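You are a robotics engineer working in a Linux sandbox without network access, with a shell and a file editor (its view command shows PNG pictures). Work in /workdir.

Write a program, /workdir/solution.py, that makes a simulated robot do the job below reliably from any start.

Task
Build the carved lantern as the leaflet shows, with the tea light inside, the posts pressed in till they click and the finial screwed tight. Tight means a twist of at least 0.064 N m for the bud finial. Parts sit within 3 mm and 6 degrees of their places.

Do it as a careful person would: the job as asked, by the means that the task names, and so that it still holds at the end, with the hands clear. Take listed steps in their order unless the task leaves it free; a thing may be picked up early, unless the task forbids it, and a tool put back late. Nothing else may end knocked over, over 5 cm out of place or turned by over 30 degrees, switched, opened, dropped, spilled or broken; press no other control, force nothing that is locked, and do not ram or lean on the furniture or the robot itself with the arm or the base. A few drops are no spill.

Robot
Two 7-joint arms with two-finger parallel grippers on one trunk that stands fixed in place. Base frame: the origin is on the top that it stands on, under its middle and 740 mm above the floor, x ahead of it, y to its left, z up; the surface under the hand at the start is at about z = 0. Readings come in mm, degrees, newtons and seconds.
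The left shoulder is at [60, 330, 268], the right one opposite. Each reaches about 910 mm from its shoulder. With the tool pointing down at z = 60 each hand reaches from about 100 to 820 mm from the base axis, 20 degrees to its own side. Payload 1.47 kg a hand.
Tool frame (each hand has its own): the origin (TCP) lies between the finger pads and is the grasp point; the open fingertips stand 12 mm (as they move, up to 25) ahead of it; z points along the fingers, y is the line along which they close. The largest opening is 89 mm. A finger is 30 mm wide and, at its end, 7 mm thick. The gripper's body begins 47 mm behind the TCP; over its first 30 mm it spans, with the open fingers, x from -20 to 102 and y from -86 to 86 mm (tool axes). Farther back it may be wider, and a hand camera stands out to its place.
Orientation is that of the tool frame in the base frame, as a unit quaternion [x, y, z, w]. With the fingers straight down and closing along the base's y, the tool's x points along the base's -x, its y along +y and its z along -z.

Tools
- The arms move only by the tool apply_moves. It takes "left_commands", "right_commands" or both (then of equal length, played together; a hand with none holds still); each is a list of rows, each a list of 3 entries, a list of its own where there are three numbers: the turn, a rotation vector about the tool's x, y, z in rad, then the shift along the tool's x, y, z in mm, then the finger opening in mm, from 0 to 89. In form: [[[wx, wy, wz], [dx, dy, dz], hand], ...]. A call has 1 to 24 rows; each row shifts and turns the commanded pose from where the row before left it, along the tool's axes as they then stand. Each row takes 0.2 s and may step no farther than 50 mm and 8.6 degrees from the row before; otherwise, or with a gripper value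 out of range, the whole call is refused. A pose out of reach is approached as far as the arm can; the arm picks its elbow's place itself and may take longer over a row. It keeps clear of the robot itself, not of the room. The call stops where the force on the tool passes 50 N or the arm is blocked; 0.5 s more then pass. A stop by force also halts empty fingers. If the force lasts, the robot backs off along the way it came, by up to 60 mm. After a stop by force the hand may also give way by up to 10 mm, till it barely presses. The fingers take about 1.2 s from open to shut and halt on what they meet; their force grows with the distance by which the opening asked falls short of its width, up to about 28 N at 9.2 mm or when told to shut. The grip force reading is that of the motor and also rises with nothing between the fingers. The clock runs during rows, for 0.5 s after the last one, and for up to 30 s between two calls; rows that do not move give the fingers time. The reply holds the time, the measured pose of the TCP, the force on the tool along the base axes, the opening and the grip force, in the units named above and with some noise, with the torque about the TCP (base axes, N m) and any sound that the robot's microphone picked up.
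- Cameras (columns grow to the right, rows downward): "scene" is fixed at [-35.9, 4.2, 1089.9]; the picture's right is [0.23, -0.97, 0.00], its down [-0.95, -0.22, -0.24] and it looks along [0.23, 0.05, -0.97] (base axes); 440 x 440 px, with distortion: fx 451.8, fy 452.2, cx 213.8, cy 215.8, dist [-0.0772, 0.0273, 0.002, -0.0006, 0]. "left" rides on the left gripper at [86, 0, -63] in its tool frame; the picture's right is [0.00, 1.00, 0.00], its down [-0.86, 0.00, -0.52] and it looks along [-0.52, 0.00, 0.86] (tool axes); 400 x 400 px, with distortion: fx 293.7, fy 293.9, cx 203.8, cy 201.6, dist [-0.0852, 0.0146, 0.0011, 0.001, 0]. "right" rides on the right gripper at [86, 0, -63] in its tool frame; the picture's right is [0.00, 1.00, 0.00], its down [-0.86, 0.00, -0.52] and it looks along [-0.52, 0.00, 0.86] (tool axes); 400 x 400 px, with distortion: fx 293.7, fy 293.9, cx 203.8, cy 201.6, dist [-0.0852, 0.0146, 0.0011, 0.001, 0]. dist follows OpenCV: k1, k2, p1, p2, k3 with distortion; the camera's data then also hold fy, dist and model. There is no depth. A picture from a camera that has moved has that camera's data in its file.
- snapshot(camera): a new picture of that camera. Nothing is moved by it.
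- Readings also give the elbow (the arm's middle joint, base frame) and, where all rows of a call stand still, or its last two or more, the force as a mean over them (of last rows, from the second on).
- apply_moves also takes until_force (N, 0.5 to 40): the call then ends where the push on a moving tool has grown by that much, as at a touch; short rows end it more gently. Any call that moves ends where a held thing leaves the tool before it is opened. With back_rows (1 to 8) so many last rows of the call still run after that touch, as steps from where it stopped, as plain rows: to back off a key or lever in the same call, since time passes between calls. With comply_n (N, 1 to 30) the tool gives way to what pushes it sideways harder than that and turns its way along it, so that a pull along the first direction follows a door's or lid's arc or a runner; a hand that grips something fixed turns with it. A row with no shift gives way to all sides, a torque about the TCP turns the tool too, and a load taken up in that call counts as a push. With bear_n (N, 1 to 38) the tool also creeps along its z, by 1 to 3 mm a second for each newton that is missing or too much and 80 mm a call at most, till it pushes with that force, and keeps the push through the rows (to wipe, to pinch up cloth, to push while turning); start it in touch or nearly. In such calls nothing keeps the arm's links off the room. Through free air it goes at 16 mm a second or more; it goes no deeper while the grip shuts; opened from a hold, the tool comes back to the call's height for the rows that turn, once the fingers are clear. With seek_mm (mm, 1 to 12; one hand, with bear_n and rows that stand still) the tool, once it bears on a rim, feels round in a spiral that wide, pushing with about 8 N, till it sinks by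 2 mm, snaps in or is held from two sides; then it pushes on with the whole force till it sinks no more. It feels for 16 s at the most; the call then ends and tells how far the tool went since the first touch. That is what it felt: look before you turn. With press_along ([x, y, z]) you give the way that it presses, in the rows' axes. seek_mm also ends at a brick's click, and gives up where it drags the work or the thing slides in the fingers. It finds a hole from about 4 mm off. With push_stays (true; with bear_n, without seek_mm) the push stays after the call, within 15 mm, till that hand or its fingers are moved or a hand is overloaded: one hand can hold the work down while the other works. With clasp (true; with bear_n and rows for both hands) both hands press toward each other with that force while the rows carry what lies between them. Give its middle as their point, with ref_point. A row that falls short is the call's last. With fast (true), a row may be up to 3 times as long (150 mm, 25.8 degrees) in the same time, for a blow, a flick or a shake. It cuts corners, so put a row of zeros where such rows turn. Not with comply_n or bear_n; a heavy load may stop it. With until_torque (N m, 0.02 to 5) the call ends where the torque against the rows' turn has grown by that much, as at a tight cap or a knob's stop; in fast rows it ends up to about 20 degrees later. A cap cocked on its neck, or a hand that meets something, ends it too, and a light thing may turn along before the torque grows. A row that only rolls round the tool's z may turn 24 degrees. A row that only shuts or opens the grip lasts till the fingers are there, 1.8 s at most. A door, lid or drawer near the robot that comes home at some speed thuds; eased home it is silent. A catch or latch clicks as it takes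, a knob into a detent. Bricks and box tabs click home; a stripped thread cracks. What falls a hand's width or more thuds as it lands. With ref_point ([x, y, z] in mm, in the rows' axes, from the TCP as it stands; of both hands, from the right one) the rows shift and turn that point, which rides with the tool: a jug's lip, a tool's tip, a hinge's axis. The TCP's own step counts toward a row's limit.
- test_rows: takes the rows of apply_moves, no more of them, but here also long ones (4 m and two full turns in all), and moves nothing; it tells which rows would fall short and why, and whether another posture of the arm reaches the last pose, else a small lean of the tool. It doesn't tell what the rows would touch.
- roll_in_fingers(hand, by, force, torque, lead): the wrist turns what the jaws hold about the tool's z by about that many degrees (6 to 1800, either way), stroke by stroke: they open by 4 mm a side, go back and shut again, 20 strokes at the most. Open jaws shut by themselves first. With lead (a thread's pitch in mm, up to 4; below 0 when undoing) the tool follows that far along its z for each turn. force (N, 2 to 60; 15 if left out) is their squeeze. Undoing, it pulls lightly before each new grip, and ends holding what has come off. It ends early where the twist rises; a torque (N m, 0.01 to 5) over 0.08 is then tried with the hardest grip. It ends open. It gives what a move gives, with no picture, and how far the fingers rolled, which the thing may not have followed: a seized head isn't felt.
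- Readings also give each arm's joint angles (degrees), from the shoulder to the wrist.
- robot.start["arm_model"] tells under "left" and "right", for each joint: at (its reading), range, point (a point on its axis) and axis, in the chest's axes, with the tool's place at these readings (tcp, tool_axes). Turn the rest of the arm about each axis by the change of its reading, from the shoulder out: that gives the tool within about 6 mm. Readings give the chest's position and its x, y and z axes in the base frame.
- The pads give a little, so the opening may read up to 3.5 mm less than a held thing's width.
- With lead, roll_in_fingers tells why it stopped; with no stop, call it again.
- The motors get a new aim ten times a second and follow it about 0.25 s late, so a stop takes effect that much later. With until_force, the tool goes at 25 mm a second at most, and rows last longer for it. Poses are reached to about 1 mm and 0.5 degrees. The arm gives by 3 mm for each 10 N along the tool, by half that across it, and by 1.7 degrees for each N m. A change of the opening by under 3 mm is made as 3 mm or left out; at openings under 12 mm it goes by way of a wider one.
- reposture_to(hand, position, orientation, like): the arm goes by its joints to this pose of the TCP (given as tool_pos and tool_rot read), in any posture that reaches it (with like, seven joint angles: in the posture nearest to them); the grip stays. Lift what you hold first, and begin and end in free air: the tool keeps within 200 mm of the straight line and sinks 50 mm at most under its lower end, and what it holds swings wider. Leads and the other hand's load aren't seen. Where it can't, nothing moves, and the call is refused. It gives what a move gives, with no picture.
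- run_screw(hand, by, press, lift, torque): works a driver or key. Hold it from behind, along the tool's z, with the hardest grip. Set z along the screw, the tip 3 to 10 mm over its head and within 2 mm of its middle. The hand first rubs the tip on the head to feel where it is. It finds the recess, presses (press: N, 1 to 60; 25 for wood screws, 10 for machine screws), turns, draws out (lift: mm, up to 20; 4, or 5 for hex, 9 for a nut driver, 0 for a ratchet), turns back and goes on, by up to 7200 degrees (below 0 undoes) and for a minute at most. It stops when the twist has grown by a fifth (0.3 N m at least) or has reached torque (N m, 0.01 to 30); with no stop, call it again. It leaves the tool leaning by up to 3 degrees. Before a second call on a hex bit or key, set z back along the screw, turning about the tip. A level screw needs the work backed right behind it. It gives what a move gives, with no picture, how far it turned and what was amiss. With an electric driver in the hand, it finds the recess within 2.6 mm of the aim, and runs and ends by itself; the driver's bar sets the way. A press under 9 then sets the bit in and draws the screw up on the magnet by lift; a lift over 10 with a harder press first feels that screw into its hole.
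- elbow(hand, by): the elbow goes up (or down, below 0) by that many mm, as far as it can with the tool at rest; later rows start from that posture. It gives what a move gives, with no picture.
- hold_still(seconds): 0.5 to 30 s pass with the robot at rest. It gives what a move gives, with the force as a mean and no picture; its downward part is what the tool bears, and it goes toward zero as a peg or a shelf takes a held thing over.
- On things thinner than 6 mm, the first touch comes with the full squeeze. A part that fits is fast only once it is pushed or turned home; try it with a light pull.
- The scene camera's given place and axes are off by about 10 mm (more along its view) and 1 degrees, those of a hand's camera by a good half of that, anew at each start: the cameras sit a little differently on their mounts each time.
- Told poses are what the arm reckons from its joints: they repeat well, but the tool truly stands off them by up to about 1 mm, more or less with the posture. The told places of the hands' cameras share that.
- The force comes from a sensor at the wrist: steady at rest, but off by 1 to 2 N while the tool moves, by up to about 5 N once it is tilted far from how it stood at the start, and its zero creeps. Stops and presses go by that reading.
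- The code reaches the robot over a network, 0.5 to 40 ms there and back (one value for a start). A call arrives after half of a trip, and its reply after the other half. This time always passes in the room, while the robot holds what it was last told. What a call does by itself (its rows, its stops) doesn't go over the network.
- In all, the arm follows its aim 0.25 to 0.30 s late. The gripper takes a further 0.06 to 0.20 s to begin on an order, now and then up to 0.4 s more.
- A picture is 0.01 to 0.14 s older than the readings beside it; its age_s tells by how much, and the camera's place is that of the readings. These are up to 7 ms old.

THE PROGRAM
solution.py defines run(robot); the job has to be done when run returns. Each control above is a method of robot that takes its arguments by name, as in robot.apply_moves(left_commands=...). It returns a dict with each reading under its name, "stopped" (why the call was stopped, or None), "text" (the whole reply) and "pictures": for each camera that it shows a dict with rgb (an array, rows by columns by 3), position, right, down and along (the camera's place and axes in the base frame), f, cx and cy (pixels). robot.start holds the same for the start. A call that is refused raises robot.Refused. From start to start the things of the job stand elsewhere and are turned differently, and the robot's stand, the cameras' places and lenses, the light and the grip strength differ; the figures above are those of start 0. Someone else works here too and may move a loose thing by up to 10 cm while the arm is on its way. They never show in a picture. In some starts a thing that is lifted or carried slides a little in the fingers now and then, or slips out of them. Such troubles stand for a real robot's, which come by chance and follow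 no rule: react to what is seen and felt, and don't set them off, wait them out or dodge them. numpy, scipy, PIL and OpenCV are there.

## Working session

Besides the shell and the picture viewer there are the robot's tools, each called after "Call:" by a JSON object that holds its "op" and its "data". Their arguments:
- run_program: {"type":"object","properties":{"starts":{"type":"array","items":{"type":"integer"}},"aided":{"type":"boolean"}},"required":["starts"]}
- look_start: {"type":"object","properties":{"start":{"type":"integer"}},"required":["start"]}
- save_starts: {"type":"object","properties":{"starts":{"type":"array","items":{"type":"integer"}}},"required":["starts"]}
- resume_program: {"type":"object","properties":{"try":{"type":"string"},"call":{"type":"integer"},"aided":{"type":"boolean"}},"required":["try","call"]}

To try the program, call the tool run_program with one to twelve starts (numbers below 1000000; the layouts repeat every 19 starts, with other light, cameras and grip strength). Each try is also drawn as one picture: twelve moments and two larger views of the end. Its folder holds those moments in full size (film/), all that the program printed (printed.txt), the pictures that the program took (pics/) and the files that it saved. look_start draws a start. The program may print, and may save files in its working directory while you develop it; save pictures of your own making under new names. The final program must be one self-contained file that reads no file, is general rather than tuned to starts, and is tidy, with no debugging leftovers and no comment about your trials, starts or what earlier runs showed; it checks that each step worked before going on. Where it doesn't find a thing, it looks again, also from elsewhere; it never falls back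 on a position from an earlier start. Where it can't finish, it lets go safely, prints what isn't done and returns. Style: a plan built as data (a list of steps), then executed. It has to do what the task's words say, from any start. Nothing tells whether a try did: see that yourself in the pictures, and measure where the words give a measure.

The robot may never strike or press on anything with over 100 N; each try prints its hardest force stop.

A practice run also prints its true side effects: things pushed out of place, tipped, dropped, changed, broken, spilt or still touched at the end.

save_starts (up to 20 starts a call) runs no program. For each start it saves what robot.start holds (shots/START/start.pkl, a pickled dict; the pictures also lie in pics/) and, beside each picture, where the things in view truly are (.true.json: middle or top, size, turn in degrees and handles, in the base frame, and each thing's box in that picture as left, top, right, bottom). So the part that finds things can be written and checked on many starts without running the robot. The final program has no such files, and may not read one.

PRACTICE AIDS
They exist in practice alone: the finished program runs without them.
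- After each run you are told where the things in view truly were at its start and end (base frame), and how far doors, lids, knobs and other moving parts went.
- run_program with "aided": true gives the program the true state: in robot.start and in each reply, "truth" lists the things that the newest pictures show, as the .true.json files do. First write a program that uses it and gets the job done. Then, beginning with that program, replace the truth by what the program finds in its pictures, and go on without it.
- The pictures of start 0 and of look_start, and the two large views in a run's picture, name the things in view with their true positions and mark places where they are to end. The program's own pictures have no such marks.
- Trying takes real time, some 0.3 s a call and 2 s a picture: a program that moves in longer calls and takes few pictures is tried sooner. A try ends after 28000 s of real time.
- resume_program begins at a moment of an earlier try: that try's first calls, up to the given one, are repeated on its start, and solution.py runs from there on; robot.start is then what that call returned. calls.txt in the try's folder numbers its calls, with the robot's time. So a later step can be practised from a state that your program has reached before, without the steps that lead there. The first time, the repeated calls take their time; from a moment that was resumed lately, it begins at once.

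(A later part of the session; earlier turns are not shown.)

```bash
cd /workdir; cat src/g_bench.py
```

```text
# ---------------------------------------------------------------- the table with all that is on it

SURVEY_SPOTS = ((200, 10, 50), (400, 90, 0), (400, 360, 0), (260, 520, 0))      # x, y and wrist turn, left hand
OTHER_SPOTS = ((300, 0, -40), (480, 220, 40), (230, 210, -40), (480, 480, -40), (130, 560, 0))
SURVEY_HEIGHT = 470.0

POLE = joined(turned((55, 0), (55, 40), count=12), block((-50, 55), (-35, 35), (0, 85)),
              turned((26, 0), (26, 1200), count=12))
COLUMNS = [moved(turned((58, 0), (58, 330), count=12), at(*axis)) for axis in SHOULDERS.values()]
UNSEEN = [block((-500, 1000), (660 * side, 1500 * side), (0, 270)) for side in (1, -1)]
FIXTURES = joined(POLE, *COLUMNS, *UNSEEN).solids


def lying(middle, height):
    """The pose of a part on its side, with the middle of its axis at that height over the origin."""
    return pose((middle, 0, height), (0, -90, 0))


def racked(rack, part, z):
    return joined(rack, *[moved(part, at(slot, 0, z)) for slot in RACK_SLOTS])


class Bench:
    """The hands, the things of the job and what is known of their places."""

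    def __init__(self, robot):
        readings = dict(robot.start)
        self.hands = [Hand(robot, readings, side) for side in ("left", "right")]
        self.busy = min(self.hands, key=lambda hand: hand.sign * hand.aim[1, 3])
        self.base = Thing("base", joined(BASE, opening(circle(24.5, BASE_TOP, 36))), REDWOOD)
        self.base.seat = np.eye(4)
        self.cup = Thing("cup", CUP, BRASS, 0, (np.eye(4), lying(9, 24)))
        self.light = Thing("tea light", LIGHT, WAX, 0, (np.eye(4), lying(10, 19)))
        self.frame = Thing("top frame", FRAME, REDWOOD)
        self.roof = Thing("roof", ROOF, DARK_WOOD)
        self.finial = Thing("finial", FINIAL, GILT, 0, (lying(22.5, 14.5), np.eye(4)))
        self.post_rack = Thing("post rack", racked(POST_RACK, POST, POST_FOOT), PALE_WOOD, 180)
        self.panel_rack = Thing("panel rack", racked(PANEL_RACK, PANEL, PANEL_FOOT), PALE_WOOD, 180)
        self.posts = [Thing("post", POST, REDWOOD, 90, (lying(POST_LENGTH / 2, 11),), self.post_rack) for _ in RACK_SLOTS]
        self.panels = [Thing("panel", PANEL, PALE_WOOD, 180, (lying(PANEL_HEIGHT / 2, 3),), self.panel_rack)
                       for _ in RACK_SLOTS]
        self.slots = {}                 # for each rack, the poses of the parts in it
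        self.racks = self.post_rack, self.panel_rack
        self.lantern = [self.base]      # the parts that are put together, in their order
        self.things = [self.base, self.frame, self.roof, self.panel_rack, self.post_rack, self.cup, self.light,
                       self.finial, *self.posts, *self.panels]
        self.scenery = []               # bodies for whatever else is on the table
        self.spots = []                 # places where something can be set down
        self.tried = defaultdict(list)  # for each hand, the poses that it has tried in the present step

    def solids(self, *but):
        """The bodies of all things whose places are known, but those named."""
        return [body for thing in self.things if thing.pose is not None and thing not in but
                for body in moved(thing.shape, thing.pose).solids]

    def park(self, hand):
        if norm(hand.aim[:3, 3] - hand.home[:3, 3]) > 10:
            hand.go(hand.home, HIGH)
            if not hand.poised(exactly=True):
                hand.unwind(hand.home)

    def other(self, hand):
        return self.hands[hand is self.hands[0]]

    def use(self, hand):
        """Make room for this hand."""
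        self.park(self.other(hand))
        self.busy = hand

    def look_down(self, hand, spot, twist=0.0):
        """A picture straight down on a spot of the table, in a list that is empty if the hand can't get there."""
        tool = hand.facing((*spot, 0), hand.outward((*spot, 0)) + twist * hand.sign, 31, SURVEY_HEIGHT)
        self.use(hand)
        return [hand.look()] if hand.visit(tool, HIGH) else []

    def overview(self, spots):
        """Pictures of the whole table, by each hand on its own side."""
        views = []
        for hand in sorted(self.hands, key=lambda h: h is not self.busy):
            for x, y, twist in spots[::-1 if hand.sign * hand.aim[1, 3] > 400 else 1]:
                views += self.look_down(hand, (x, y * hand.sign), twist)
        return views

    def lookouts(self, spot=None):
        """Sets of pictures in which to look for something: first from around the spot, then all over the table."""
        if spot is not None:
            spot = np.clip(spot, (170, -520), (520, 520))
            hand = min(self.hands, key=lambda h: abs(norm(h.shoulder - spot) - 380) + 1000 * bool(h.load))
            hand.opening, around = 0, at(*spot, 0, hand.outward((*spot, 0)))
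            yield [view for turn in (-100, 0, 100)
                   for view in self.look_down(hand, (around @ at(yaw=turn) @ at(125))[:2, 3], 0.6 * turn * hand.sign)]
        for spots in SURVEY_SPOTS, OTHER_SPOTS:
            yield self.overview(spots)

    def spot_in(self, views, thing):
        """The best fit of a loose thing in the views, or None."""
        others = self.solids(thing)
        flat = find(views, thing, thing.rests, others)
        fits = [] if flat is None else [refine(views, thing.shape, flat, (0.01,) * 6, others)]
        print("flat", [(round(fit.score, 2), fit.count) for fit in fits])  # dev
        if not any(fit.score > 0.75 for fit in fits):
            astray = find_astray(views, thing, others, self.scenery + FIXTURES)
            fits += [astray] if astray and not (fits and thing.matches(flat, astray.pose)) else []
        return max(filter(merit, fits), key=merit, default=None)

    def locate(self, thing, spot=None):
        """Find a loose thing anew, beginning at the spot. What shows far from the spot is looked at again."""
        thing.pose = None
        for views in self.lookouts(spot):
            fit = self.spot_in(views, thing)
            if fit and (spot is None or norm(fit.pose[:2, 3] - spot) > 170):
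                fit = self.spot_in(next(self.lookouts(fit.pose[:2, 3])), thing)
            if fit:
                sunk = carry(fit.pose, thing.shape.edges[:, :3])[:, 2].min()
                thing.pose = at(z=-sunk * (sunk < 2)) @ fit.pose
                print("located", thing.name, carry(thing.pose, (0, 0, thing.shape.edges[:, 2].max() / 2)).round(), round(lean_of(thing.pose)), round(fit.score, 2), fit.count)  # dev
                return
        raise Failed(f"the {thing.name} is nowhere to be seen")

    def locate_lantern(self):
        """Find the lantern anew, near where it stood."""
        parts = self.lantern
        shape = joined(*[moved(part.shape, part.seat) for part in parts])
        for views in self.lookouts(self.base.pose[:2, 3]):
            views = sorted(views, key=lambda view: norm(view.eye - self.base.pose[:3, 3]))[:2]
            others = self.solids(*parts)
            spot = search(views[:1], shape, self.base.pose, (steps(114, 3), steps(114, 3), 0, 0, 0, steps(45, 3)), others)
            fit = settle(views, shape, spot, others, 4, 4)
            print("lantern", coords(fit.pose), fit.score, fit.count)  # dev
            if fit.score > 0.5:
                for part in parts:
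                    part.pose = fit.pose @ part.seat
                return
        raise Failed("the lantern is nowhere to be seen")

    def find_all(self, things, views, lookouts):
        """Find the things in the views, adding more views for as long as one of them is missing."""
        for more in itertools.chain([[]], lookouts):
            views += more
            for thing in things:
                thing.pose = find(views, thing, thing.rests[:1], self.solids(thing))
            missing = [thing.name for thing in things if thing.pose is None]
            if not missing:
                return
        raise Failed(f"the {missing[0]} is nowhere to be seen")

    def review(self):
        """Look over the table afresh, for the loose things and for whatever else is on it."""
        views = self.overview(SURVEY_SPOTS)
        for thing in self.things:
            if thing.pose is not None and thing.seat is None and not thing.racked and thing not in self.racks:
                if refine(views, thing.shape, thing.pose, (2,) * 6, self.solids(thing)).score < 0.45:
                    self.locate(thing, thing.pose[:2, 3])
        self.scenery, self.spots = scenery(views, self.solids() + FIXTURES)

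    def survey(self):
        """Find the base, calibrate both cameras on it, and find everything else."""
        views, lookouts = [], self.lookouts()
        for thing in self.things:
            thing.pose = None
        self.find_all([self.base], views, lookouts)
        for rack in self.racks:
            rack.pose = find(views, rack, rack.rests, ())
        for hand in sorted(self.hands, key=lambda h: h is not self.busy):
            self.use(hand)
            self.base.pose = calibrate(hand, self.base.pose, self.solids(self.base))
        self.find_all([self.frame, self.roof, *self.racks, self.cup, self.light, self.finial], views, lookouts)
        for rack, shape, parts, z in ((self.post_rack, POST_RACK, self.posts, POST_FOOT),
                                      (self.panel_rack, PANEL_RACK, self.panels, PANEL_FOOT)):
            rack.pose = settle(views, rack.shape, rack.pose, self.solids(rack), 3, 2).pose
            rack.shape, self.slots[rack] = shape, [at(slot, 0, z) for slot in RACK_SLOTS]
            for part, slot in zip(parts, self.slots[rack]):
                part.pose, part.racked = rack.pose @ slot, True
        self.scenery, self.spots = scenery(views, self.solids() + FIXTURES)
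```

```bash
cd /workdir; cat src/h_job.py
```

```text
# ---------------------------------------------------------------- handling the parts

# pose: the tool in the thing's frame; opening: of the fingers before they shut; width: of what they then hold;
# back: how far behind the grip the hand pauses for a look; leeway: by how much the width may differ;
# lean: how the thing is tipped when it is stood on its foot, to rock upright as the fingers open.
Grip = namedtuple("Grip", "pose opening width back leeway lean", defaults=[4.0, np.eye(4)])

# How a part goes into a seat. entry: how far above its seat it can first meet a rim; inside: the height under
# which it is past that rim; forces: with which it is lowered home, one after the other; standoff: how far the hand
# stands back to look past the part.
Entry = namedtuple("Entry", "entry inside forces standoff")

# grips: by which a part is put into one of the seats on its support; spare: further grips, for turning it over;
# under: grips of its underside; rough: grips in which it may turn, good only for getting it out of a cramped place.
Fitting = namedtuple("Fitting", "grips seats entry spare under rough", defaults=[[], [], []])

# A hand takes the thing from the pose start by the grip, and puts it at the pose goal.
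Carry = namedtuple("Carry", "hand thing grip start goal final")

# Sideways offsets with which a part is offered to its place, one for each attempt.
OFFERS = ((0, 0), (0, 0), (0.8, 0), (0, 0.8), (-0.8, 0), (0, -0.8), (1.5, 1.5), (-1.5, -1.5), (1.5, -1.5), (-1.5, 1.5))
SLIDE_ROOM = 42.0       # kept free under a held part between two looks, as it may slide down in the fingers
SEATED = 2.2            # a part stands no higher than this above its seat
RACKING = Entry(18, 10, (4,), 0)
DETOUR = 6.0            # the cost of setting a part down on its way
AWKWARD = 30.0          # a cost at which it is worth looking for such a detour
PASSING = (400, 0, 360) # where one hand passes a part to the other
FINISHED = joined(block((-62, 62), (-62, 62), (0, 148)), moved(ROOF, at(z=140.5)))      # the lantern's bulk


def leaning(place, grip):
    """How a thing is tipped when it is set down at that place by that grip."""
    return grip.lean if lean_of(place) < 45 else np.eye(4)


def vacant(places, things):
    """Those of the places at which none of the things stands."""
    taken = np.array([thing.pose[:3, 3] for thing in things if thing.pose is not None])
    return [place for place in places if norm(taken - place[:3, 3], axis=1).min() > 3]


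class Handling(Bench):
    """Reaching for things, taking them and putting them somewhere."""

    # ------------------------------------------------------------ room and reach

    def room(self, points, solids, limit=25.0):
        """The least distance, up to the limit, from the points to the solids, the robot's stand and the scenery."""
        return clearance(points, solids + FIXTURES + self.scenery, limit)

    def strain(self, hand, tool, opening):
        """How awkward it is for the arm to come down to this pose of the tool; infinite where it can't."""
        if tool[2, 2] > -0.45 or (hand_points(round(opening)) @ tool[2, :3]).min() + tool[2, 3] < 0.8:
            return math.inf
        if not hand.can_hold(tool):
            return math.inf
        posture, across = hand.posture(tool), max(-hand.sign * tool[1, 3] - 120, 0)
        tried = sum(norm(coords(inv(tool) @ other) / (10, 10, 10, 25, 25, 25)) < 1 for other in self.tried[hand.side])
        return ((posture.joints[6] / 120) ** 4 + (posture.joints[4] / 60) ** 2 + (posture.span / 450) ** 4
                + (FOLDED / posture.span) ** 4 + (max(25 - hand.elbow_room(tool), 0) / 8) ** 2
                + lean_of(tool @ DOWN) / 8 * (1 + across / 120) + 3 * tried)

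    def squeeze(self, hand, tool, opening, solids):
        """How tight it is for the hand to come down to this pose; infinite where it would touch something."""
        points, arm = carry(tool, hand_points(round(opening))), hand.arm(tool)
        arm_room = min(self.room(arm, solids, 60.0), arm[:, 2].min())
        if arm_room < 8:
            return math.inf
        shifts = (0, 0, 0), (0, 0, 30), (0, 0, 90), -55 * tool[:3, 2]
        room = self.room(np.vstack([points + shift for shift in shifts]), solids, 20.0)
        return ((20 - room) / 8) ** 2 + ((60 - arm_room) / 15) ** 2 if room > 3 else math.inf

    def approach(self, hand, thing, place, hold, opening, solids, standoff=0.0):
        """The least cost of having the thing at that place and the tool at hold in its frame; and its pose for that."""
        least, best = math.inf, None
        options = [(self.strain(hand, frame @ hold, opening), frame) for frame in thing.alike(place)]
        for cost, frame in sorted(options, key=lambda option: option[0]):
            if cost < least:
                cost += self.squeeze(hand, frame @ hold, opening, solids)
                cost += norm(off_columns(thing.shape, frame @ hold @ at(-standoff) @ inv(hold))) / 10
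            if cost < least:
                least, best = cost, frame
        return least, best

    # ------------------------------------------------------------ planning a carry

    def stops(self, thing, rests):
        """Poses at which the thing can be set down: in its rack, or in these rests on open spots of the table."""
        solids, chosen, start = self.solids(thing), [], (self.busy.aim if thing.pose is None else thing.pose)[:2, 3]

        def openness(spot):
            room = self.room(np.array([(*spot, z) for z in (5.0, 60.0, 120.0)]), solids, 110.0)
            return room + min(norm(spot - self.base.pose[:2, 3]) - 240, 0) - 0.1 * norm(spot - start)

        for spot in sorted(self.spots, key=openness, reverse=True):
            if len(chosen) < 10 and all(norm(spot - other) > 100 for other in chosen):
                chosen.append(spot)
        places = [at(*spot, 0, yaw) @ rest for spot in chosen for rest in rests
                  for yaw in range(0, max(thing.period(rest), 1), 30)]
        places = [place for place in places if self.room(carry(place, thing.shape.edges[:, :3]), solids) > 20]
        return places + vacant([thing.rack.pose @ slot for slot in self.slots.get(thing.rack, ())], self.things)

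    def crowding(self, thing, place):
        """How much the thing, put there, would be in the way of picking up the others."""
        return sum((110 / max(30.0, norm(other.pose[:2, 3] - place[:2, 3]))) ** 4 for other in self.things
                   if other is not thing and other.pose is not None and other not in self.racks and not other.racked)

    def plan(self, things, fitting, goals):
        """The first carry of the easiest way to bring one of the things, all of a kind, to one of the goals.

        Where no single carry does that well, the thing is set down on the way, up to three times.
        """
        ways = [(hand, grip) for hand in self.hands for grip in fitting.grips + fitting.spare]

        def table(places, cell):
            """For each place and each way, the cost and the thing's pose."""
            cells = [cell(place, hand, grip) for place in places for hand, grip in ways]
            return np.reshape([cost for cost, _ in cells], (-1, len(ways))), [frame for _, frame in cells]

        def pick(thing, hand, grip):
            if thing is self.busy.load:
                return (0 if hand is self.busy and grip is hand.hold else math.inf), None
            cost, frame = self.approach(hand, thing, thing.pose, grip.pose, grip.opening, self.solids(thing))
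            return cost + 0.5 * (hand is not self.busy), frame

        def seat(place, hand, grip):
            if not any(grip is other for other in fitting.grips):
                return math.inf, None
            return self.approach(hand, thing, place, grip.pose, grip.width + 16, solids, fitting.entry.standoff)

        def stop(place, hand, grip):
            return self.approach(hand, thing, place, leaning(place, grip) @ grip.pose, grip.opening, solids + finished)

        things = [self.busy.load] if self.busy.load else things
        picks, starts = table(things, pick)
        thing = things[picks.min(axis=1).argmin()]
        solids, finished = self.solids(thing), moved(FINISHED, self.base.pose).solids
        ends, frames = table(goals, seat)
        upright = [rest for rest in thing.rests if lean_of(rest) < 45]
        for rests, rounds in (upright, 1), (thing.rests, 3):
            if (picks.min(axis=0) + ends.min(axis=0)).min() > AWKWARD and picks.min() < math.inf:
                places = self.stops(thing, rests)
                costs, poses = table(places, stop)
                extra = DETOUR + np.array([self.crowding(thing, place) for place in places])
                for _ in range(rounds):
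                    onward = extra + (costs + ends.min(axis=0)).min(axis=1)
                    ends, frames = np.vstack([ends, costs + onward[:, None]]), frames + poses
        totals = picks.min(axis=0) + ends.min(axis=0)
        if totals.min() == math.inf:
            raise NoWay(f"there is no way to carry the {thing.name}")
        way = totals.argmin()
        first, last = picks[:, way].argmin(), ends[:, way].argmin()
        hand, grip = ways[way]
        print("plan", thing.name, hand.side, totals.min().round(2), "load" if self.busy.load else hand.posture(starts[first * len(ways) + way] @ grip.pose).joints.round(), hand.posture(frames[last * len(ways) + way] @ leaning(frames[last * len(ways) + way], grip) @ grip.pose).joints.round())  # dev
        return Carry(hand, things[first], grip, starts[first * len(ways) + way], frames[last * len(ways) + way],
                     last < len(goals))

    def plan_aside(self, thing, grips):
        """The easiest carry that takes the thing, by one of the grips, to where it can be set down."""
        def cost(grip):
            solids = self.solids(thing)
            return min(self.approach(hand, thing, thing.pose, grip.pose, grip.opening, solids)[0] for hand in self.hands)

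        grips = [self.busy.hold] if self.busy.load else sorted(grips, key=cost)[:4]
        return self.plan([thing], Fitting(grips, [], RACKING), self.stops(thing, thing.rests))._replace(final=False)

    def travel(self, hand, goal):
        """Take the hand to the goal, over everything that is on the table."""
        solids = self.solids()
        tallest = max(carry(t.pose, t.shape.edges[:, :3])[:, 2].max() for t in self.things if t.pose is not None)
        hang = max(tool[2, 3] - points(tool)[:, 2].min() for tool in (hand.aim, goal) for points in (hand.outline, hand.arm))
        for height in tallest + hang + (SLIDE_ROOM if hand.load else 25) + np.array([0, 45, 105]):
            poses = [tool for tool in hand.across(goal, height) if tool[2, 3] > height - 1]
            if all(self.room(points(tool), solids) > 10 for tool in poses for points in (hand.outline, hand.arm)):
                break
        hand.go(goal, height, exactly=self.room(hand.arm(goal), solids, 80.0) < 80)

    # ------------------------------------------------------------ looking

    def cover(self, hand, view, *but):
        """The solids that may hide something in the view."""
        load = moved(hand.load.shape, view.tool @ hand.held).solids if hand.load else []
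        return self.solids(*but) + load

    def sight(self, hand, view, things, reach):
        """Fit things that stand together to the view and correct their poses. Returns how far off they were."""
        lead = things[0]
        spot = at(*carry(lead.pose, lead.shape.edges[:, :3]).mean(axis=0)[:2])
        shape = joined(*[moved(thing.shape, inv(spot) @ thing.pose) for thing in things])
        turns = lead.symmetry or lean_of(lead.pose) > 30
        grid = (steps(reach, 1.5), steps(reach, 1.5), 0, 0, 0, steps(reach, 1.5) if turns else 0)
        print("sight", lead.name, end="")  # dev
        fit = follow([view], shape, spot, (0.8, 0.8, 0.3, 0, 0, 0.5 * bool(turns)), grid,
                     self.cover(hand, view, *things))
        if fit.score < 0.33 and not lead.racked:
            raise Moved(lead)
        if fit.count < 15 or lead.racked and fit.score < 0.6:       # a part may lean in its rack
            return 0.0
        for thing in things:
            thing.pose = fit.pose @ inv(spot) @ thing.pose
        return norm(fit.pose[:2, 3] - spot[:2, 3]) + 0.3 * abs(yaw_of(fit.pose))

    def sight_load(self, hand, view):
        """Fit the held thing to the view: it may have slid and tipped between the fingers. Returns how far it slid."""
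        shape, tips = moved(hand.load.shape, hand.held), bool(hand.load.symmetry)
        slack = np.array([0.5, 0.3, 0.4, 0.2 * tips, 0.3 * tips, 0.3 * tips])
        grid = (steps(5, 1), 0, steps(8, 1), 0, steps(18, 1.5) if tips else 0, 0)
        overlap = fingertip(hand.width) - shape.edges[:, 2].min()
        print("load", end="")  # dev
        best = follow([view], shape, view.tool, slack, grid)
        for slide in np.arange(13, min(overlap, SLIDE_ROOM + 10), 13):
            fit = refine([view], shape, search([view], shape, view.tool @ at(z=slide), grid), 3.0 * (slack > 0))
            print("   slide", slide, coords(inv(view.tool) @ fit.pose), round(fit.score, 2), fit.count)  # dev
            best = fit if fit.score > best.score + 0.1 else best
        change = inv(view.tool) @ best.pose
        hand.held = change @ hand.held
        return norm(change[:3, 3])

    def rise(self, hand, thing):
        """How far above its pose the thing shows; infinite if it doesn't show there."""
        view = hand.look()
        print("rise", thing.name, end="")  # dev
        fit = follow([view], thing.shape, thing.pose, (0.6, 0.6, 1, 0, 0, 0.5 * bool(thing.symmetry)),
                     (0, 0, np.arange(-2.0, SLIDE_ROOM), 0, 0, 0), self.cover(hand, view, thing))
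        return fit.pose[2, 3] - thing.pose[2, 3] if fit.score > 0.33 else math.inf

    # ------------------------------------------------------------ taking and placing

    def take(self, hand, thing, grip):
        """Pick the thing up."""
        hand.opening, reach = grip.opening, 1.5 if thing.racked else 6
        self.tried[hand.side].append(thing.pose @ grip.pose)
        self.travel(hand, thing.pose @ grip.pose @ at(z=-grip.back))
        if self.sight(hand, hand.look(), [thing], reach) > 6:
            raise Moved(thing)
        goal = thing.pose @ grip.pose
        hand.line(goal @ at(z=8 - grip.back))
        try:
            if hand.ease(goal, 5, 8) or self.sight(hand, hand.look(), [thing], reach) > 3:
                raise Moved(thing)
            hand.grip(0)
            if abs(hand.width - grip.width) > grip.leeway:
                hand.grip(grip.opening)
                raise Moved(thing)
        except Moved:
            hand.line(goal @ at(z=-grip.back))
            raise
        x, _, z, _, pitch, _ = coords(inv(hand.tool) @ thing.pose @ grip.pose)      # the pads take up the rest
        if not thing.racked:
            self.spots.append(carry(thing.pose, thing.shape.edges[:, :3]).mean(axis=0)[:2])
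        hand.load, hand.hold, hand.held = thing, grip, pose((x, 0, z), (0, pitch, 0)) @ inv(grip.pose)
        thing.pose, thing.racked = None, False
        hand.heard = ""
        free = hand.feasible(hand.lifted(5))
        hand.move(hand.straight(free, 8) + hand.straight(at(z=20) @ free, 8, free))

    def offer(self, hand, support, seat, way):
        """Lower the held part into its seat on the support, the first of some things that stand together.

        Returns the height above the seat at which it stopped.
        """
        def tool_for(height, offset=(0, 0), standoff=0.0):
            tool = support[0].pose @ seat @ at(*offset, height) @ inv(hand.held)
            return hand.feasible(tool @ at(-standoff)) if standoff else tool

        def height():
            print("  at", coords(inv(support[0].pose @ seat) @ hand.tool @ hand.held))  # dev
            return (inv(support[0].pose @ seat) @ hand.tool @ hand.held)[2, 3]

        def look(reach):
            view = hand.look()
            self.sight_load(hand, view)
            self.sight(hand, view, support, reach)

        clear = way.entry + (25 if way.standoff else SLIDE_ROOM)
        self.tried[hand.side].append(tool_for(0))
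        self.travel(hand, tool_for(clear, standoff=way.standoff))
        look(9)
        for number, offset in enumerate(OFFERS):
            if not way.standoff:
                hand.ease(tool_for(way.entry + 7), 4)
                look(3)
            elif number:
                hand.line(tool_for(clear), 12)
                hand.line(tool_for(clear, standoff=way.standoff), 25)
                look(3)
            hand.line(tool_for(clear if way.standoff else way.entry + 7, offset), 12)
            print("offer", offset)  # dev
            if not hand.ease(tool_for(way.entry + 2, offset), 4):
                if not hand.ease(tool_for(way.inside - 3, offset), 3, 1.0):
                    break
            if self.sight_load(hand, hand.look()) < 2:
                if height() > way.inside:
                    hand.bear(5)
                if height() > way.inside:
                    hand.bear(5, seek_mm=2)
            if height() < way.inside:
                break
            hand.line(hand.lifted(6))
        else:
            raise Failed(f"the {hand.load.name} does not go into its place")
        for force in way.forces:
            hand.lower(max(height(), 0) + 25, force, 3.0)
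            if height() < SEATED:
                break
        return height()

    def let_go(self, hand, opening):
        hand.load.pose, hand.load = hand.tool @ hand.held, None
        hand.grip(opening)

    def set_down(self, hand, goal):
        """Set the held thing down, in its rack or on the table, and see that it stays there."""
        thing, rack, lean = hand.load, hand.load.rack, leaning(goal, hand.hold)
        racking = bool(rack) and lean_of(goal) < 45

        def tool_for(height):
            return at(z=height) @ goal @ lean @ inv(hand.held)

        if racking:
            self.offer(hand, [rack], inv(rack.pose) @ goal, RACKING)
        else:
            self.tried[hand.side].append(tool_for(0))
            self.travel(hand, tool_for(SLIDE_ROOM))
            self.sight_load(hand, hand.look())
            if not hand.ease(tool_for(4), 4):
                hand.lower(20, 2, 1.0)
        print("set down", coords(inv(goal) @ hand.tool @ hand.held @ inv(lean)))  # dev
        if hand.tool[2, 3] > tool_for(25)[2, 3]:
            hand.line(hand.lifted(SLIDE_ROOM), 15)
            raise Failed(f"something is in the way of setting the {thing.name} down")
        self.let_go(hand, hand.hold.opening)
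        thing.pose = goal if racking else placed(goal, (*(thing.pose @ inv(lean))[:2, 3], goal[2, 3]))
        thing.racked = racking
        hand.line(hand.aim @ at(z=-hand.hold.back), 10)
        self.sight(hand, hand.look(), [thing], 1.5 if racking else 6)

    def turn_over(self, thing, fitting):
        """Take an upturned thing by its underside, and pass it to the other hand."""
        if not self.busy.load:
            solids = self.solids(thing)
            options = [(*self.approach(hand, thing, thing.pose, grip.pose, grip.opening, solids), hand, grip)
                       for hand in self.hands for grip in fitting.under]
            cost, start, hand, grip = min(options, key=lambda option: option[0])
            if cost == math.inf:
                raise NoWay(f"there is no way to take the {thing.name}")
            self.use(hand)
            thing.pose = start
            self.take(hand, thing, grip)
        giver, taker, grip = self.busy, self.other(self.busy), fitting.grips[0]
        goals = [frame @ inv(giver.held) for frame in thing.alike(pose(PASSING, (90 * giver.sign, 0, 0)))]
        giver.go(min(goals, key=giver.bent), HIGH + giver.hang)
        self.sight_load(giver, giver.look())
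        fingers = moved(finger_shape(giver.width), giver.tool).solids
        goals = [frame @ grip.pose for frame in thing.alike(giver.tool @ giver.held)]
        goal = min(goals, key=lambda goal: taker.bent(goal) - 30 * clearance(carry(goal, hand_points(grip.opening)), fingers, 8.0))
        taker.opening = grip.opening
        taker.go(goal @ at(z=-110), HIGH)
        taker.line(goal @ at(z=-35))
        taker.ease(goal, 4)
        taker.grip(0)
        if abs(taker.width - grip.width) > grip.leeway:
            taker.grip(grip.opening)
            taker.line(goal @ at(z=-110))
            raise Blocked(f"the {taker.side} hand did not get hold of the {thing.name}")
        taker.load, taker.hold, taker.held = thing, grip, inv(taker.tool) @ goal @ inv(grip.pose)
        giver.load, self.busy = None, taker
        giver.grip(giver.hold.opening)
        giver.line(giver.aim @ at(z=-80))
        self.park(giver)
        taker.go(tool_at(PASSING, taker.outward(PASSING)), HIGH + taker.hang)

    def fetch(self, parts, fitting, goals, ready_only=False):
        """Take one of the parts in a grip that fits one of the goals. Returns that last carry, still to be done."""
        for _ in range(5):
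            for part in parts:
                if part.pose is None and part is not self.busy.load:
                    self.locate(part)
            try:
                move = self.plan(parts, fitting, goals)
            except NoWay:
                load = self.busy.load
                if fitting.under and lean_of(DOWN @ self.busy.held if load else parts[0].pose) > 90:
                    with contextlib.suppress(NoWay):
                        self.turn_over(parts[0], fitting)
                        continue
                if not (fitting.rough or load):
                    raise
                move = self.plan_aside(load or parts[0], fitting.rough)
            if move.final and ready_only:
                return move
            self.use(move.hand)
            if move.hand.load is None:
                move.thing.pose = move.start
                self.take(move.hand, move.thing, move.grip)
            if move.final:
                return move
            self.set_down(move.hand, move.goal)
            if fitting.under:       # seen edge-on, it may have been taken the wrong way up
                self.locate(move.thing, move.goal[:2, 3])
        raise NoWay(f"the {parts[0].name} does not come to lie well")
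```

```bash
cd /workdir; cat src/i_job.py
```

```text
# ---------------------------------------------------------------- the job

STEEP = (-60, -45, -30, 30, 45, 60)


def from_above(point, yaws, opening, width, back, pitches=(0, -15, 15)):
    """Grips of a standing part, with the lowest corner of the fingertips at the point's height."""
    def tool(yaw, pitch):
        aside = 9.0 * (abs(pitch) > 25)
        rise = (15 - aside) * abs(math.sin(math.radians(pitch)))
        return pose(point) @ tool_at((0, 0, rise), yaw, pitch) @ at(math.copysign(aside, pitch), 0, -fingertip(width))

    return [Grip(tool(yaw, pitch), opening, width, back) for yaw in yaws for pitch in pitches]


def from_below(z, opening, width):
    """Grips of an upturned part, with the fingertips at z along its axis."""
    return [grip._replace(pose=DOWN @ grip.pose) for grip in from_above((0, 0, -z), [0], opening, width, 55, (0, -20, 20, -45, 45))]


def deepest(radius, width, slant, aside):
    """A slanting tool's place against a point at the height radius, with the fingertips as low as the table allows."""
    sine, cosine = math.sin(math.radians(slant)), math.cos(math.radians(slant))
    depth = (radius - 1.5 - 15 * abs(sine) + aside * sine) / cosine
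    return at(-aside, 0, np.clip(depth, 3.0, 12.5) - fingertip(width))


def from_side(z, radius, width, pitches, foot=0.0, lean=0.0):
    """Grips across a part that lies with its axis at the height radius. It is stood up leaning on its foot's rim."""
    def tool(pitch, slant):
        return tool_at((0, 0, z), 0, pitch) @ deepest(radius, width, slant, math.copysign(5.0, slant) * (abs(slant) > 15))

    return [Grip(tool(side * pitch, side * (90 - pitch)), width + 16, width, 55,
                 lean=at(-side * foot) @ pitched(-side * lean) @ at(side * foot))
            for side in (1, -1) for pitch in pitches]


def anyhow(z, radius, widths):
    """Rough grips of a lying part. widths: of the part, for each angle by which the hand is turned against it."""
    return [Grip(tool_at((0, 0, z), 0, 90) @ at(yaw=yaw + half) @ pitched(-slant) @ deepest(radius, width, slant, aside),
                 width + 13, width, 55, 9)
            for yaw, width in widths.items() for half in (0, 180) for slant in steps(60, 15) for aside in (0, -9, 9)]


def all_round(seat):
    return [at(yaw=yaw) @ seat for yaw in (0, 90, 180, 270)]


CUP_FITTING = Fitting(from_above((0, 0, 8), [0], 65, 47, 55), [at(z=20)], Entry(6, 2.5, (4, 8), 0),
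                      from_above((0, 0, 3), [0], 65, 47, 55, STEEP) + from_side(9, 24, 47, [90]),
                      from_below(11, 65, 47), anyhow(9, 24, {0: 47, 90: 18}))
LIGHT_FITTING = Fitting(from_above((0, 0, 11.6), [0], 55, 38, 60), [at(z=30)], Entry(8, 2.5, (4, 8), 0),
                        from_above((0, 0, 3), [0], 55, 38, 60, STEEP) + from_side(10, 19, 38, (70, 90, 110)),
                        from_below(10.5, 55, 38), anyhow(10, 19, {0: 38}))
FRAME_FITTING = Fitting(from_above((0, 46.25, 2.5), [0, 180], 58, 29.5, 60), [at(z=134)], Entry(11, 4.5, (8, 15), 60),
                        from_above((0, 46.25, 2.5), [0, 180], 50, 29.5, 60, STEEP))
ROOF_FITTING = Fitting(from_above((0, 0, 46.7), [45], 55, 23.5, 60), [at(z=140.5)], Entry(7.5, 2.5, (8, 15), 70),
                       from_above((0, 0, 46.7), [45], 45, 23.5, 60, STEEP), from_below(6.5, 76, 61))
POST_FITTING = Fitting(from_above((0, 0, 81), [0], 42, 22, 65) + from_side(98, 11, 22, (45, 60)),
                       all_round(at(PITCH, PITCH, BASE_TOP - TENON)), Entry(16, 10, (6,), 0),
                       from_side(70, 11, 22, [90]))
PANEL_FITTING = Fitting(from_above((0, 0, 67), [90], 36, 6, 58), all_round(at(PITCH, 0, BASE_TOP)),
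                        Entry(109, 103, (5, 12), 0))
FINIAL_FITTING = Fitting(from_above((0, 0, 3), [0], 55, 29, 60, [0]), [at(z=NECK_TOP)], Entry(12, 8.3, (3,), 0),
                         from_above((0, 0, 3), [0], 45, 29, 60, STEEP)
                         + from_side(22, 14.5, 29, (45, 54, 60, 70, 90, 110, 135), 12, 18) + from_side(22, 7, 29, [90]),
                         rough=anyhow(22, 14.5, {0: 29, 35: 35, 65: 43, 90: 44, 115: 43, 145: 35}))
PRESSABLE = 10.0                # a post or a panel that stands no higher than this above its seat is pushed home
THREAD_PITCH = 1.0
SNUG, TIGHT = 0.07, 0.1         # N m; the second has a margin over the 0.064 N m that count as tight


class Job(Handling):
    """The steps of building the lantern."""

    def bring(self, parts, fitting, support):
        """Take one of the parts and lower it into a free seat. Returns the hand, the seat and the height left."""
        before = support[0].pose
        places = [before @ seat for seat in fitting.seats]
        move = self.fetch([part for part in parts if part.seat is None], fitting,
                          vacant(places, self.things) or vacant(places, self.lantern))
        seat = inv(before) @ move.goal
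        return move.hand, seat, self.offer(move.hand, support, seat, fitting.entry)

    def join(self, part, seat):
        part.seat, part.pose = seat, self.base.pose @ seat
        self.lantern.append(part)

    def fit(self, parts, fitting, allowance=SEATED):
        """Put one of the parts in its place on the lantern, and see that it stands no higher than allowed."""
        hand, seat, left = self.bring(parts, fitting, self.lantern)
        part = hand.load
        if left > SLIDE_ROOM:
            hand.line(hand.lifted(fitting.entry.entry + 10 - left), 8)
            raise Failed(f"the {part.name} jams")
        self.let_go(hand, hand.hold.width + 16)
        part.pose = self.base.pose @ seat
        hand.line(hand.aim @ at(z=-hand.hold.back), 15)
        left = self.rise(hand, part)
        print("RISE", part.name, left)  # dev
        if left == math.inf:
            raise Moved(part)
        if left > allowance:
            part.pose = at(z=left) @ part.pose
            raise Failed(f"the {part.name} is not seated")
        self.join(part, seat)

    def feel(self, part, top):
        """Touch the top of a fitted part with the shut fingertips. Returns how far it stands above its seat."""
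        hand, level = self.busy, part.pose[2, 3] + top + fingertip(0)
        hand.grip(0)
        hand.line(tool_at((*part.pose[:2, 3], level + 16), twist_and_swing(hand.aim)[0]))
        if not hand.lower(22, 3):
            hand.line(hand.lifted(25))
            raise Moved(part)
        print("touch", hand.tool[2, 3] - level)  # dev
        return hand.tool[2, 3] - level

    def click(self):
        """Press the newest post home."""
        hand = self.busy
        for force in (26, 32, 38):
            self.feel(self.lantern[-1], POST_LENGTH)
            hand.lower(16, force, 1.0)
            hand.line(hand.lifted(25), 8)
            if "snap" in hand.heard or "click" in hand.heard:
                return
        raise Failed("the post did not click")

    def press(self):
        """Feel whether the newest panel stands on the base, and push it down if it doesn't."""
        hand = self.busy
        for force in (6, 12, 18, 18):
            left = self.feel(self.lantern[-1], PANEL_HEIGHT)
            if left > SEATED:
                hand.lower(16, force, 1.0)
            hand.line(hand.lifted(25), 8)
            if left <= SEATED:
                return
        raise Failed("the panel does not go right down")

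    def ready_finial(self):
        """Stand the finial up before the growing lantern hems it in, if there is room for that by now."""
        if self.finial.pose is None or lean_of(self.finial.pose) > 45:
            seat = self.base.pose @ ROOF_FITTING.seats[0] @ FINIAL_FITTING.seats[0]
            with contextlib.suppress(NoWay):
                self.fetch([self.finial], FINIAL_FITTING, [seat], ready_only=True)
        if self.busy.load:
            raise Failed("there is no place to set the finial down")

    def straddle(self):
        """Bring the open fingers down round the finial on its stud."""
        hand, spot = self.busy, carry(self.finial.pose, (0, 0, 35))
        goal, hand.opening = tool_at(spot, hand.outward(spot)), 44
        self.travel(hand, at(z=55) @ goal)
        self.sight(hand, hand.look(), [part for part in self.lantern if part is not self.finial], 6)
        self.finial.pose = self.base.pose @ self.finial.seat
        goal = placed(goal, carry(self.finial.pose, (0, 0, 35)))
        if hand.ease(goal, 4):
            hand.line(at(z=55) @ goal)
            raise Moved(self.finial)

    def screw_on(self):
        """Put the finial on the roof's stud and turn it down until the twist rises."""
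        finial = self.finial
        if finial.seat is None:
            hand, seat, left = self.bring([finial], FINIAL_FITTING, [self.roof])
            if left > FINIAL_FITTING.entry.inside:
                raise Failed("the finial is not on the stud")
            seat, self.base.pose = self.roof.seat @ seat, self.roof.pose @ inv(self.roof.seat)
            self.join(finial, seat)
            hand.load = None
        else:
            self.straddle()
            if self.rise(self.busy, finial) == math.inf:
                self.lantern.remove(finial)
                finial.seat = None
                raise Moved(finial)
        hand = self.busy
        for _ in range(4):
            reply = hand.call("roll_in_fingers", hand=hand.side, by=1080, lead=THREAD_PITCH, torque=SNUG)
            hand.aim, hand.opening = hand.tool, 44
            level = max(hand.tool[2, 3], finial.pose[2, 3] + 33)
            hand.line(tool_at((*finial.pose[:2, 3], level), twist_and_swing(hand.aim)[0]))
            if reply["stopped"]:
                break
        hand.line(hand.lifted(55), 15)
        left = self.feel(finial, FINIAL_LENGTH)
        hand.line(hand.lifted(25), 8)
        if left > SEATED:
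            raise Failed("the finial is not screwed down")

    def tighten(self):
        """Twist the finial a degree at a time until the wrist shows that it is tight."""
        hand = self.busy
        self.straddle()
        zero = hand.twist()
        hand.grip(0)
        for _ in range(40):
            hand.play([hand.aim @ at(yaw=1.0)])
            twist = hand.twist() - zero
            if twist >= TIGHT:
                break
        hand.grip(44)
        drift = hand.twist() - zero
        print("twist", twist, drift)  # dev
        hand.line(hand.lifted(55), 15)
        if twist - max(drift, 0) < (TIGHT + SNUG) / 2:
            raise Failed("the finial is not tight")

    # ------------------------------------------------------------ setbacks

    def recover(self, trouble):
        """Find out how things stand after a step has failed."""
        hand, thing = self.busy, self.busy.load
        if isinstance(trouble, (Short, Blocked)):
            self.tried[hand.side] += 8 * self.tried[hand.side][-1:]
        if isinstance(trouble, Slipped):
            hand.load = None
            hand.look()  # dev
            self.locate(thing, hand.tool[:2, 3])
        if isinstance(trouble, Moved):
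            if trouble.thing.seat is not None:
                self.locate_lantern()
            elif not trouble.thing.racked and trouble.thing not in self.racks:
                self.locate(trouble.thing, trouble.thing.pose[:2, 3])
        if isinstance(trouble, NoWay):
            self.review()
        if hand.load:
            self.use(hand)
        if hand.load and type(trouble) is Failed:
            self.put_away()

    def put_away(self):
        self.set_down(self.busy, self.plan_aside(self.busy.load, []).goal)

    def withdraw(self):
        """Put down what a hand still holds, and take both hands out of the way."""
        hand, thing = self.busy, self.busy.load
        with contextlib.suppress(Failed, hand.robot.Refused):
            if thing and not hand.empty:
                self.put_away()
        with contextlib.suppress(Failed, hand.robot.Refused):
            if hand.load and not hand.empty:
                hand.lower(HIGH, 3, 15)
                self.let_go(hand, hand.hold.opening)
        hand.load = None
        for hand in sorted(self.hands, key=lambda h: h is not self.busy):
            with contextlib.suppress(Failed, hand.robot.Refused):
                self.park(hand)


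# ---------------------------------------------------------------- the plan

Step = namedtuple("Step", "text action arguments")
ATTEMPTS = 8


def make_plan(job):
    ordinals = "first", "second", "third", "fourth"
    plan = [Step("look over the table", job.survey, ()),
            Step("put the cup in the base", job.fit, ([job.cup], CUP_FITTING)),
            Step("put the tea light in the cup", job.fit, ([job.light], LIGHT_FITTING))]
    for nth in ordinals:
        plan += [Step("get the finial ready", job.ready_finial, ()),
                 Step(f"put the {nth} post in the base", job.fit, (job.posts, POST_FITTING, PRESSABLE)),
                 Step(f"press the {nth} post till it clicks", job.click, ())]
    for nth in ordinals:
        plan += [Step(f"slide the {nth} panel into its grooves", job.fit, (job.panels, PANEL_FITTING, PRESSABLE)),
                 Step(f"see that the {nth} panel is right down", job.press, ())]
    return plan + [Step("put the top frame on the posts", job.fit, ([job.frame], FRAME_FITTING)),
                   Step("put the roof on the frame", job.fit, ([job.roof], ROOF_FITTING)),
                   Step("screw the finial on", job.screw_on, ()),
                   Step("twist the finial tight", job.tighten, ())]


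def carry_out(job, step):
    job.tried.clear()
    for attempt in range(1, ATTEMPTS + 1):
        try:
            return step.action(*step.arguments)
        except Failed as trouble:
            if attempt == ATTEMPTS:
                raise
            print(f"Trying again to {step.text}: {trouble}.")
            with contextlib.suppress(Failed):
                job.recover(trouble)


def run(robot):
    job = Job(robot)
    plan = make_plan(job)
    for number, step in enumerate(plan):
        try:
            carry_out(job, step)
        except (Failed, robot.Refused) as trouble:
            print(f"Stopped: {trouble}. Not done: {'; '.join(left.text for left in plan[number:])}.")
            break
    else:
        print("The lantern is built.")
    job.withdraw()
```

```bash
cd /workdir/dev; cat build.py full.py rec.py; cat sim.sh; sed -n 1,80p sim.py
```

```text
import sys, glob, re
src=''.join(open(f).read() for f in sorted(glob.glob('/workdir/src/*.py')))
if sys.argv[1]=='final':
    src=''.join(l for l in src.splitlines(True) if not l.rstrip().endswith('# dev')).rstrip()+'\n'
    src=re.sub(r'\n{4,}','\n\n\n',src)
else:
    src+=open('/workdir/dev/rec.py').read()+open(sys.argv[1]).read().replace('#RESUME',sys.argv[2] if sys.argv[2:] else '')
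open('/workdir/solution.py','w').write(src); compile(src,'s','exec'); print(len(src.splitlines()),'lines')
import sys as _sys, time as _time, traceback as _tb
RESUME=None; DROPS=None; SEED=0
#RESUME
def run(robot):
    robot=Recorder(robot); job=Job(robot); L,R=job.hands; robot.hands={'left':L,'right':R}
    plan=make_plan(job); first=0; out=_sys.stdout; _sys.stdout=robot._log; t0=_time.time()
    def say(*a): print(*a,file=out); print(*a)
    if RESUME: load_state(robot,job,*RESUME[:2]); first=RESUME[2]
    rec=job.recover
    def recover(trouble):
        say(f'! c{robot._n} {robot.tag}: {trouble}'); rec(trouble)
    job.recover=recover
    if DROPS:
        rng=np.random.default_rng(int(abs(robot.start['left_tool_pos'][0]*10)+abs(robot.start['right_tool_pos'][1]*10))+SEED)
        budget=dict(DROPS); trav=job.travel; play=Hand.play; count={}
        def travel(hand,goal):
            t=hand.load
            if t and budget.get(t.name,0)>0:
                n=len(hand.across(goal,goal[2,3] if goal[2,3]>200 else 230))+(goal[2,3]<160)*3; count[hand]=int(n*rng.uniform(0.35,1.0))
            try: trav(hand,goal)
            finally: count.pop(hand,None)
        def dropping(hand,poses,**o):
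            if hand in count:
                k=count[hand]; count[hand]-=len(poses)
                if k<len(poses):
                    count.pop(hand); budget[hand.load.name]-=1; k=max(k-1,0); poses=poses[:k+3]; rows=hand.rows(poses)[:24]
                    for r in rows[k:]: r[2]=min(89.0,hand.width+10)
                    hand.call('apply_moves',**{hand.side+'_commands':rows}); hand.aim=hand.tool
                    say(f'  drop {hand.load.name} at',poses[min(k+1,len(poses)-1)][:3,3].round()); hand.call('hold_still',seconds=1.0)
                    return play(hand,[hand.aim]*6)
            return play(hand,poses,**o)
        job.travel=travel; Hand.play=dropping
    loc=job.locate
    def locate(t,spot=None):
        k0=robot._k; _pickle.dump((job.things.index(t),spot,k0),open(f'loc_{robot._n}.pk','wb')); save_state(robot,job,'locate')
        try: loc(t,spot)
        finally:
            tr=[(q['centre'],q['tilt']) for q in robot.truth or [] if t.name.split()[-1] in q['name'] and 'leaflet' not in q['name']]
            say('  loc',t.name,'None' if t.pose is None else (carry(t.pose,(0,0,t.shape.edges[:,2].max()/2)).round().tolist(),round(lean_of(t.pose))),'true',tr[-1:] if not t.rack else '',robot._k-k0,'pics')
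    job.locate=locate
    try:
        for n,step in list(enumerate(plan))[first:]:
            robot.tag=f's{n} '+step.text[:22]; print('=====',n,step.text)
            try: carry_out(job,step)
            except Failed as e:
                if not (DROPS and ('tea light' in step.text or 'ready' in step.text)): raise
                say('SKIPPED',step.text,e); job.withdraw()
            job.busy.play([job.busy.aim]); save_state(robot,job,f'next {n+1}')
        say('BUILT',robot._n,'calls',round(_time.time()-t0),'s')
    except (Failed,robot.Refused) as e: say(f'STOPPED c{robot._n} {robot.tag}: {e}')
    except Exception: say(_tb.format_exc()[-900:])
    try: job.withdraw()
    finally: _sys.stdout=out; robot._log.flush()

# ---- development recorder
import pickle as _pickle
np.set_printoptions(precision=2, suppress=True, linewidth=220)
class Recorder:
    def __init__(s, robot):
        s._r=robot; s.start=robot.start; s.Refused=robot.Refused; s._last=dict(robot.start); s._n=0; s._k=0; s._f=open('shots.pk','wb'); s._log=open('log.txt','w'); s.tag=''; s.hands={}; s.truth=None
    def __getattr__(s, name):
        fn=getattr(s._r,name)
        def call(**kw):
            s._n+=1
            r=fn(**kw)
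            if name=='snapshot':
                c=kw['camera']; p=dict(r['pictures'][c]); p['cam']=c; p['name']=f"c{s._n} {s.tag}"; p['truth']=r.get('truth'); p['call']=s._n
                s.truth=[q for q in s.truth or [] if q['name'] not in [x['name'] for x in r.get('truth') or []]]+(r.get('truth') or [])
                for h in ('left','right'):
                    for k in ('tool_pos','tool_rot','gripper_width'): p[h+'_'+k]=s._last[h+'_'+k]
                if c in s.hands: p['mount']=s.hands[c].mount
                _pickle.dump(p,s._f); s._f.flush(); print(s._n,'snap',c,'#',s._k,file=s._log); s._k+=1
            elif name=='test_rows': print(s._n,'test',r['text'][:200],file=s._log)
            else:
                s._last.update(r); h=kw.get('hand') or ('left' if 'left_commands' in kw else 'right' if 'right_commands' in kw else getattr(s,'_h','left')); s._h=h
                T=pose(r[h+'_tool_pos'],Rotation.from_quat(r[h+'_tool_rot']).as_rotvec(degrees=True)); y,sw=twist_and_swing(T)
                ex=[l[:160] if not l.startswith('stopped in row') or 'as much as was asked' not in l else 'TOUCH' for l in r['text'].split('\n') if not l.startswith(('left_','right_','chest','time','truth','left joints','right joints'))]
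                o={k:v for k,v in kw.items() if 'commands' not in k and k!='hand'}
                s.line=f"{s._n} t{r['time']} {name[:5]} {h[0]} {T[:3,3]} y{y:.1f} {sw[:2]} F{r[h+'_ft_force']} T{r[h+'_ft_torque']} w{r[h+'_gripper_width']} g{r[h+'_grasp_force']} J{np.round(r[h+'_joint angles']).astype(int)} el{r[h+'_elbow'][2]:.0f} {o or ''} {ex or ''}"
                print(s.line,file=s._log); s._log.flush()
            return r
        return call

def _grips():
    return [g for k,v in sorted(globals().items()) if k.endswith('_FITTING') for g in v.grips+v.spare+v.under+v.rough]
def _state(b):
    return dict(busy=b.hands.index(b.busy),things={k:(t.pose,t.seat,t.shape if 'rack' in t.name else None) for k,t in enumerate(b.things)},lantern=[b.things.index(t) for t in b.lantern],racked=[t.racked for t in b.things],scenery=b.scenery,spots=b.spots,readings={k:v for k,v in b.hands[0].readings.items() if k not in ('pictures','truth')},
        hands=[dict(mount=h.mount,aim=h.aim,opening=h.opening,held=h.held,heard=h.heard,hold=h.hold and tuple(h.hold),load=h.load and b.things.index(h.load)) for h in b.hands])
def save_state(robot,b,tag):
    st=_state(b); st['things']={k:(p,s,None if sh is None else tuple(sh)) for k,(p,s,sh) in st['things'].items()}
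    _pickle.dump(st,open(f'state_{robot._n}.pk','wb')); print(f'== state {robot._n} {tag}',file=robot._log)
def load_state(robot,b,run,call):
    import glob
    st=_pickle.load(open(glob.glob(f'/workdir/runs/{run}/state_{call}.pk')[0],'rb')); robot._n=call
    b.lantern[:]=[b.things[k] for k in st['lantern']]
    for k,t in enumerate(b.things):
        t.pose,t.seat,sh=st['things'][k]; t.racked=bool(st['racked'][k])
        if sh is not None: t.shape=Shape(*sh)
    for r,z in ((b.post_rack,POST_FOOT),(b.panel_rack,PANEL_FOOT)): b.slots[r]=[at(slot,0,z) for slot in RACK_SLOTS]
    b.scenery=st['scenery']; b.spots=st.get('spots',[]); b.hands[0].readings.update(st['readings']); robot._last.update(st['readings'])
    b.busy=b.hands[st.get('busy',0)]
    for h,d in zip(b.hands,st['hands']):
        h.__dict__.update(d); h.load=d['load'] and b.things[d['load']]
        h.hold=min(_grips(),key=lambda g:np.abs(g.pose-d['hold'][0]).sum()+abs(g.width-d['hold'][2])) if d.get('hold') else None
#!/bin/bash
cd /workdir/dev
(python3 sim.py 0 1 2 3 4 5 6 7 8 9 > /tmp/s1.txt &  python3 sim.py 10 11 12 13 14 15 16 17 18 > /tmp/s2.txt; wait); cat /tmp/s1.txt /tmp/s2.txt | sed -E 's/(pos|pan)[LR][0-9]+(\([0-9]+\))?\*?>[LR][0-9]+(\([0-9]+\))?\*? //g'
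import os; os.environ['OPENBLAS_NUM_THREADS']='1'
from dv import *
from lay import layout
import pickle
class Fake:
    Refused=Exception
    def __init__(s,st): s.start=pickle.load(open(f'/workdir/shots/{st}/start.pkl','rb'))
    def test_rows(s,**k): return {'text':''}
class Sim(Job):
    def park(s,h): h.aim=h.home
    def note(s,h,T,op,what,but):
        so=s.solids(but); s.log.append(f"{what}{h.side[0].upper()}{s.room(carry(T,hand_points(round(op))),so,99):.0f}"+(f'({h.posture(T).span:.0f})' if not 170<h.posture(T).span<560 else '')+('*' if lean_of(T@DOWN)>5 else ''))
    def take(s,h,t,g):
        h.aim=t.pose@g.pose; s.note(h,h.aim,g.opening,t.name.split()[-1][:3],t)
        if not t.racked: s.spots.append(t.pose[:2,3])
        h.load,h.hold,h.held=t,g,inv(g.pose); t.pose=None; t.racked=False
    def set_down(s,h,goal): h.aim=goal@leaning(goal,h.hold)@h.hold.pose; s.log.append(f"[{goal[0,3]:.0f},{goal[1,3]:.0f} t{lean_of(h.aim@DOWN):.0f} arm{s.room(h.arm(h.aim),s.solids(),99):.0f}]"); s.note(h,h.aim,h.hold.opening,'>',h.load); h.load.pose=goal; h.load.racked=bool(h.load.rack) and lean_of(goal)<45; h.load=None
    def offer(s,h,sup,seat,f): h.aim=sup[0].pose@seat@h.hold.pose; s.note(h,h.aim,h.hold.width+16,'>',h.load); return 0
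    def fit(s,t,f,a=0):
        h,seat,_=s.bring(t,f,s.lantern); s.join(h.load,seat); h.load=None
    def click(s): pass
    def press(s): pass
    def locate(s,*a): pass
    def tighten(s): pass
    def screw_on(s): s.bring([s.finial],FINIAL_FITTING,[s.roof])
    def survey(s): pass
def make(st):
    j=Sim(Fake(st)); j.log=[]; o=layout(st); P=lambda t,z=0,d=0: at(*t['centre'][:2],z,t['yaw']+d)
    j.base.pose=P(o['base'][0]); j.cup.pose=P(o['cup'][0]); j.light.pose=P(o['light'][0]) if 'light' in o else at(88,31)
    j.frame.pose=P(o['frame'][0]); j.roof.pose=P(o['roof'][0]); j.finial.pose=P(o['finial'][0])@j.finial.rests[0]
    for r,sh,ps,z,n in ((j.post_rack,POST_RACK,j.posts,6,'post'),(j.panel_rack,PANEL_RACK,j.panels,4,'panel')):
        r.pose=at(*np.mean([t['centre'][:2] for t in o[n]],0)); r.shape=sh
        for p,sl in zip(ps,RACK_SLOTS): p.pose,p.racked=r.pose@at(sl,0,z),True
        j.slots[r]=[at(sl,0,z) for sl in RACK_SLOTS]
    c=o['leaflet'][0]['centre'] if 'leaflet' in o else (633,-230)
    j.scenery=solid([(c[0]-98+x,c[1]+y,z) for x,z in LEAFLET_SECTION for y in (-212,212)]).solids+block((170,450),(j.post_rack.pose[1,3]+310,900),(0,28)).solids
    x0,y0=j.post_rack.pose[:2,3]; j.scenery+=block((min(717,x0+391),2000),(-2000,2000),(0,2000)).solids+solid([(x0+52+x,y0-1020+y,z) for x,z in LEAFLET_SECTION for y in (-212,212)]).solids+block((50,x0),(y0-1200,y0-810),(0,28)).solids
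    ymat=j.post_rack.pose[1,3]+270
    for q in CELLS[::10,::10].reshape(-1,2):
        if abs(q[0]-340)<190 and abs(q[1])<520 and q[1]<ymat-50 and j.room(np.array([[*q,3.]]),j.solids(),99)>55: j.spots.append(q)
    return j
if __name__=='__main__':
    import io,contextlib
    for st in map(int,sys.argv[1:]) if sys.argv[1:] else range(19):
        j=make(st); t0=time.time(); bad=[]
        with contextlib.redirect_stdout(io.StringIO()):
            for step in make_plan(j):
                if os.environ.get('LATE') and 'ready' in step.text: continue
                try: step.action(*step.arguments)
                except Failed as e: j.log.append('FAIL:'+str(e)[-8:])
        print(st,f'{time.time()-t0:.0f}s',' '.join(j.log).replace(' >','>'),flush=True)
```

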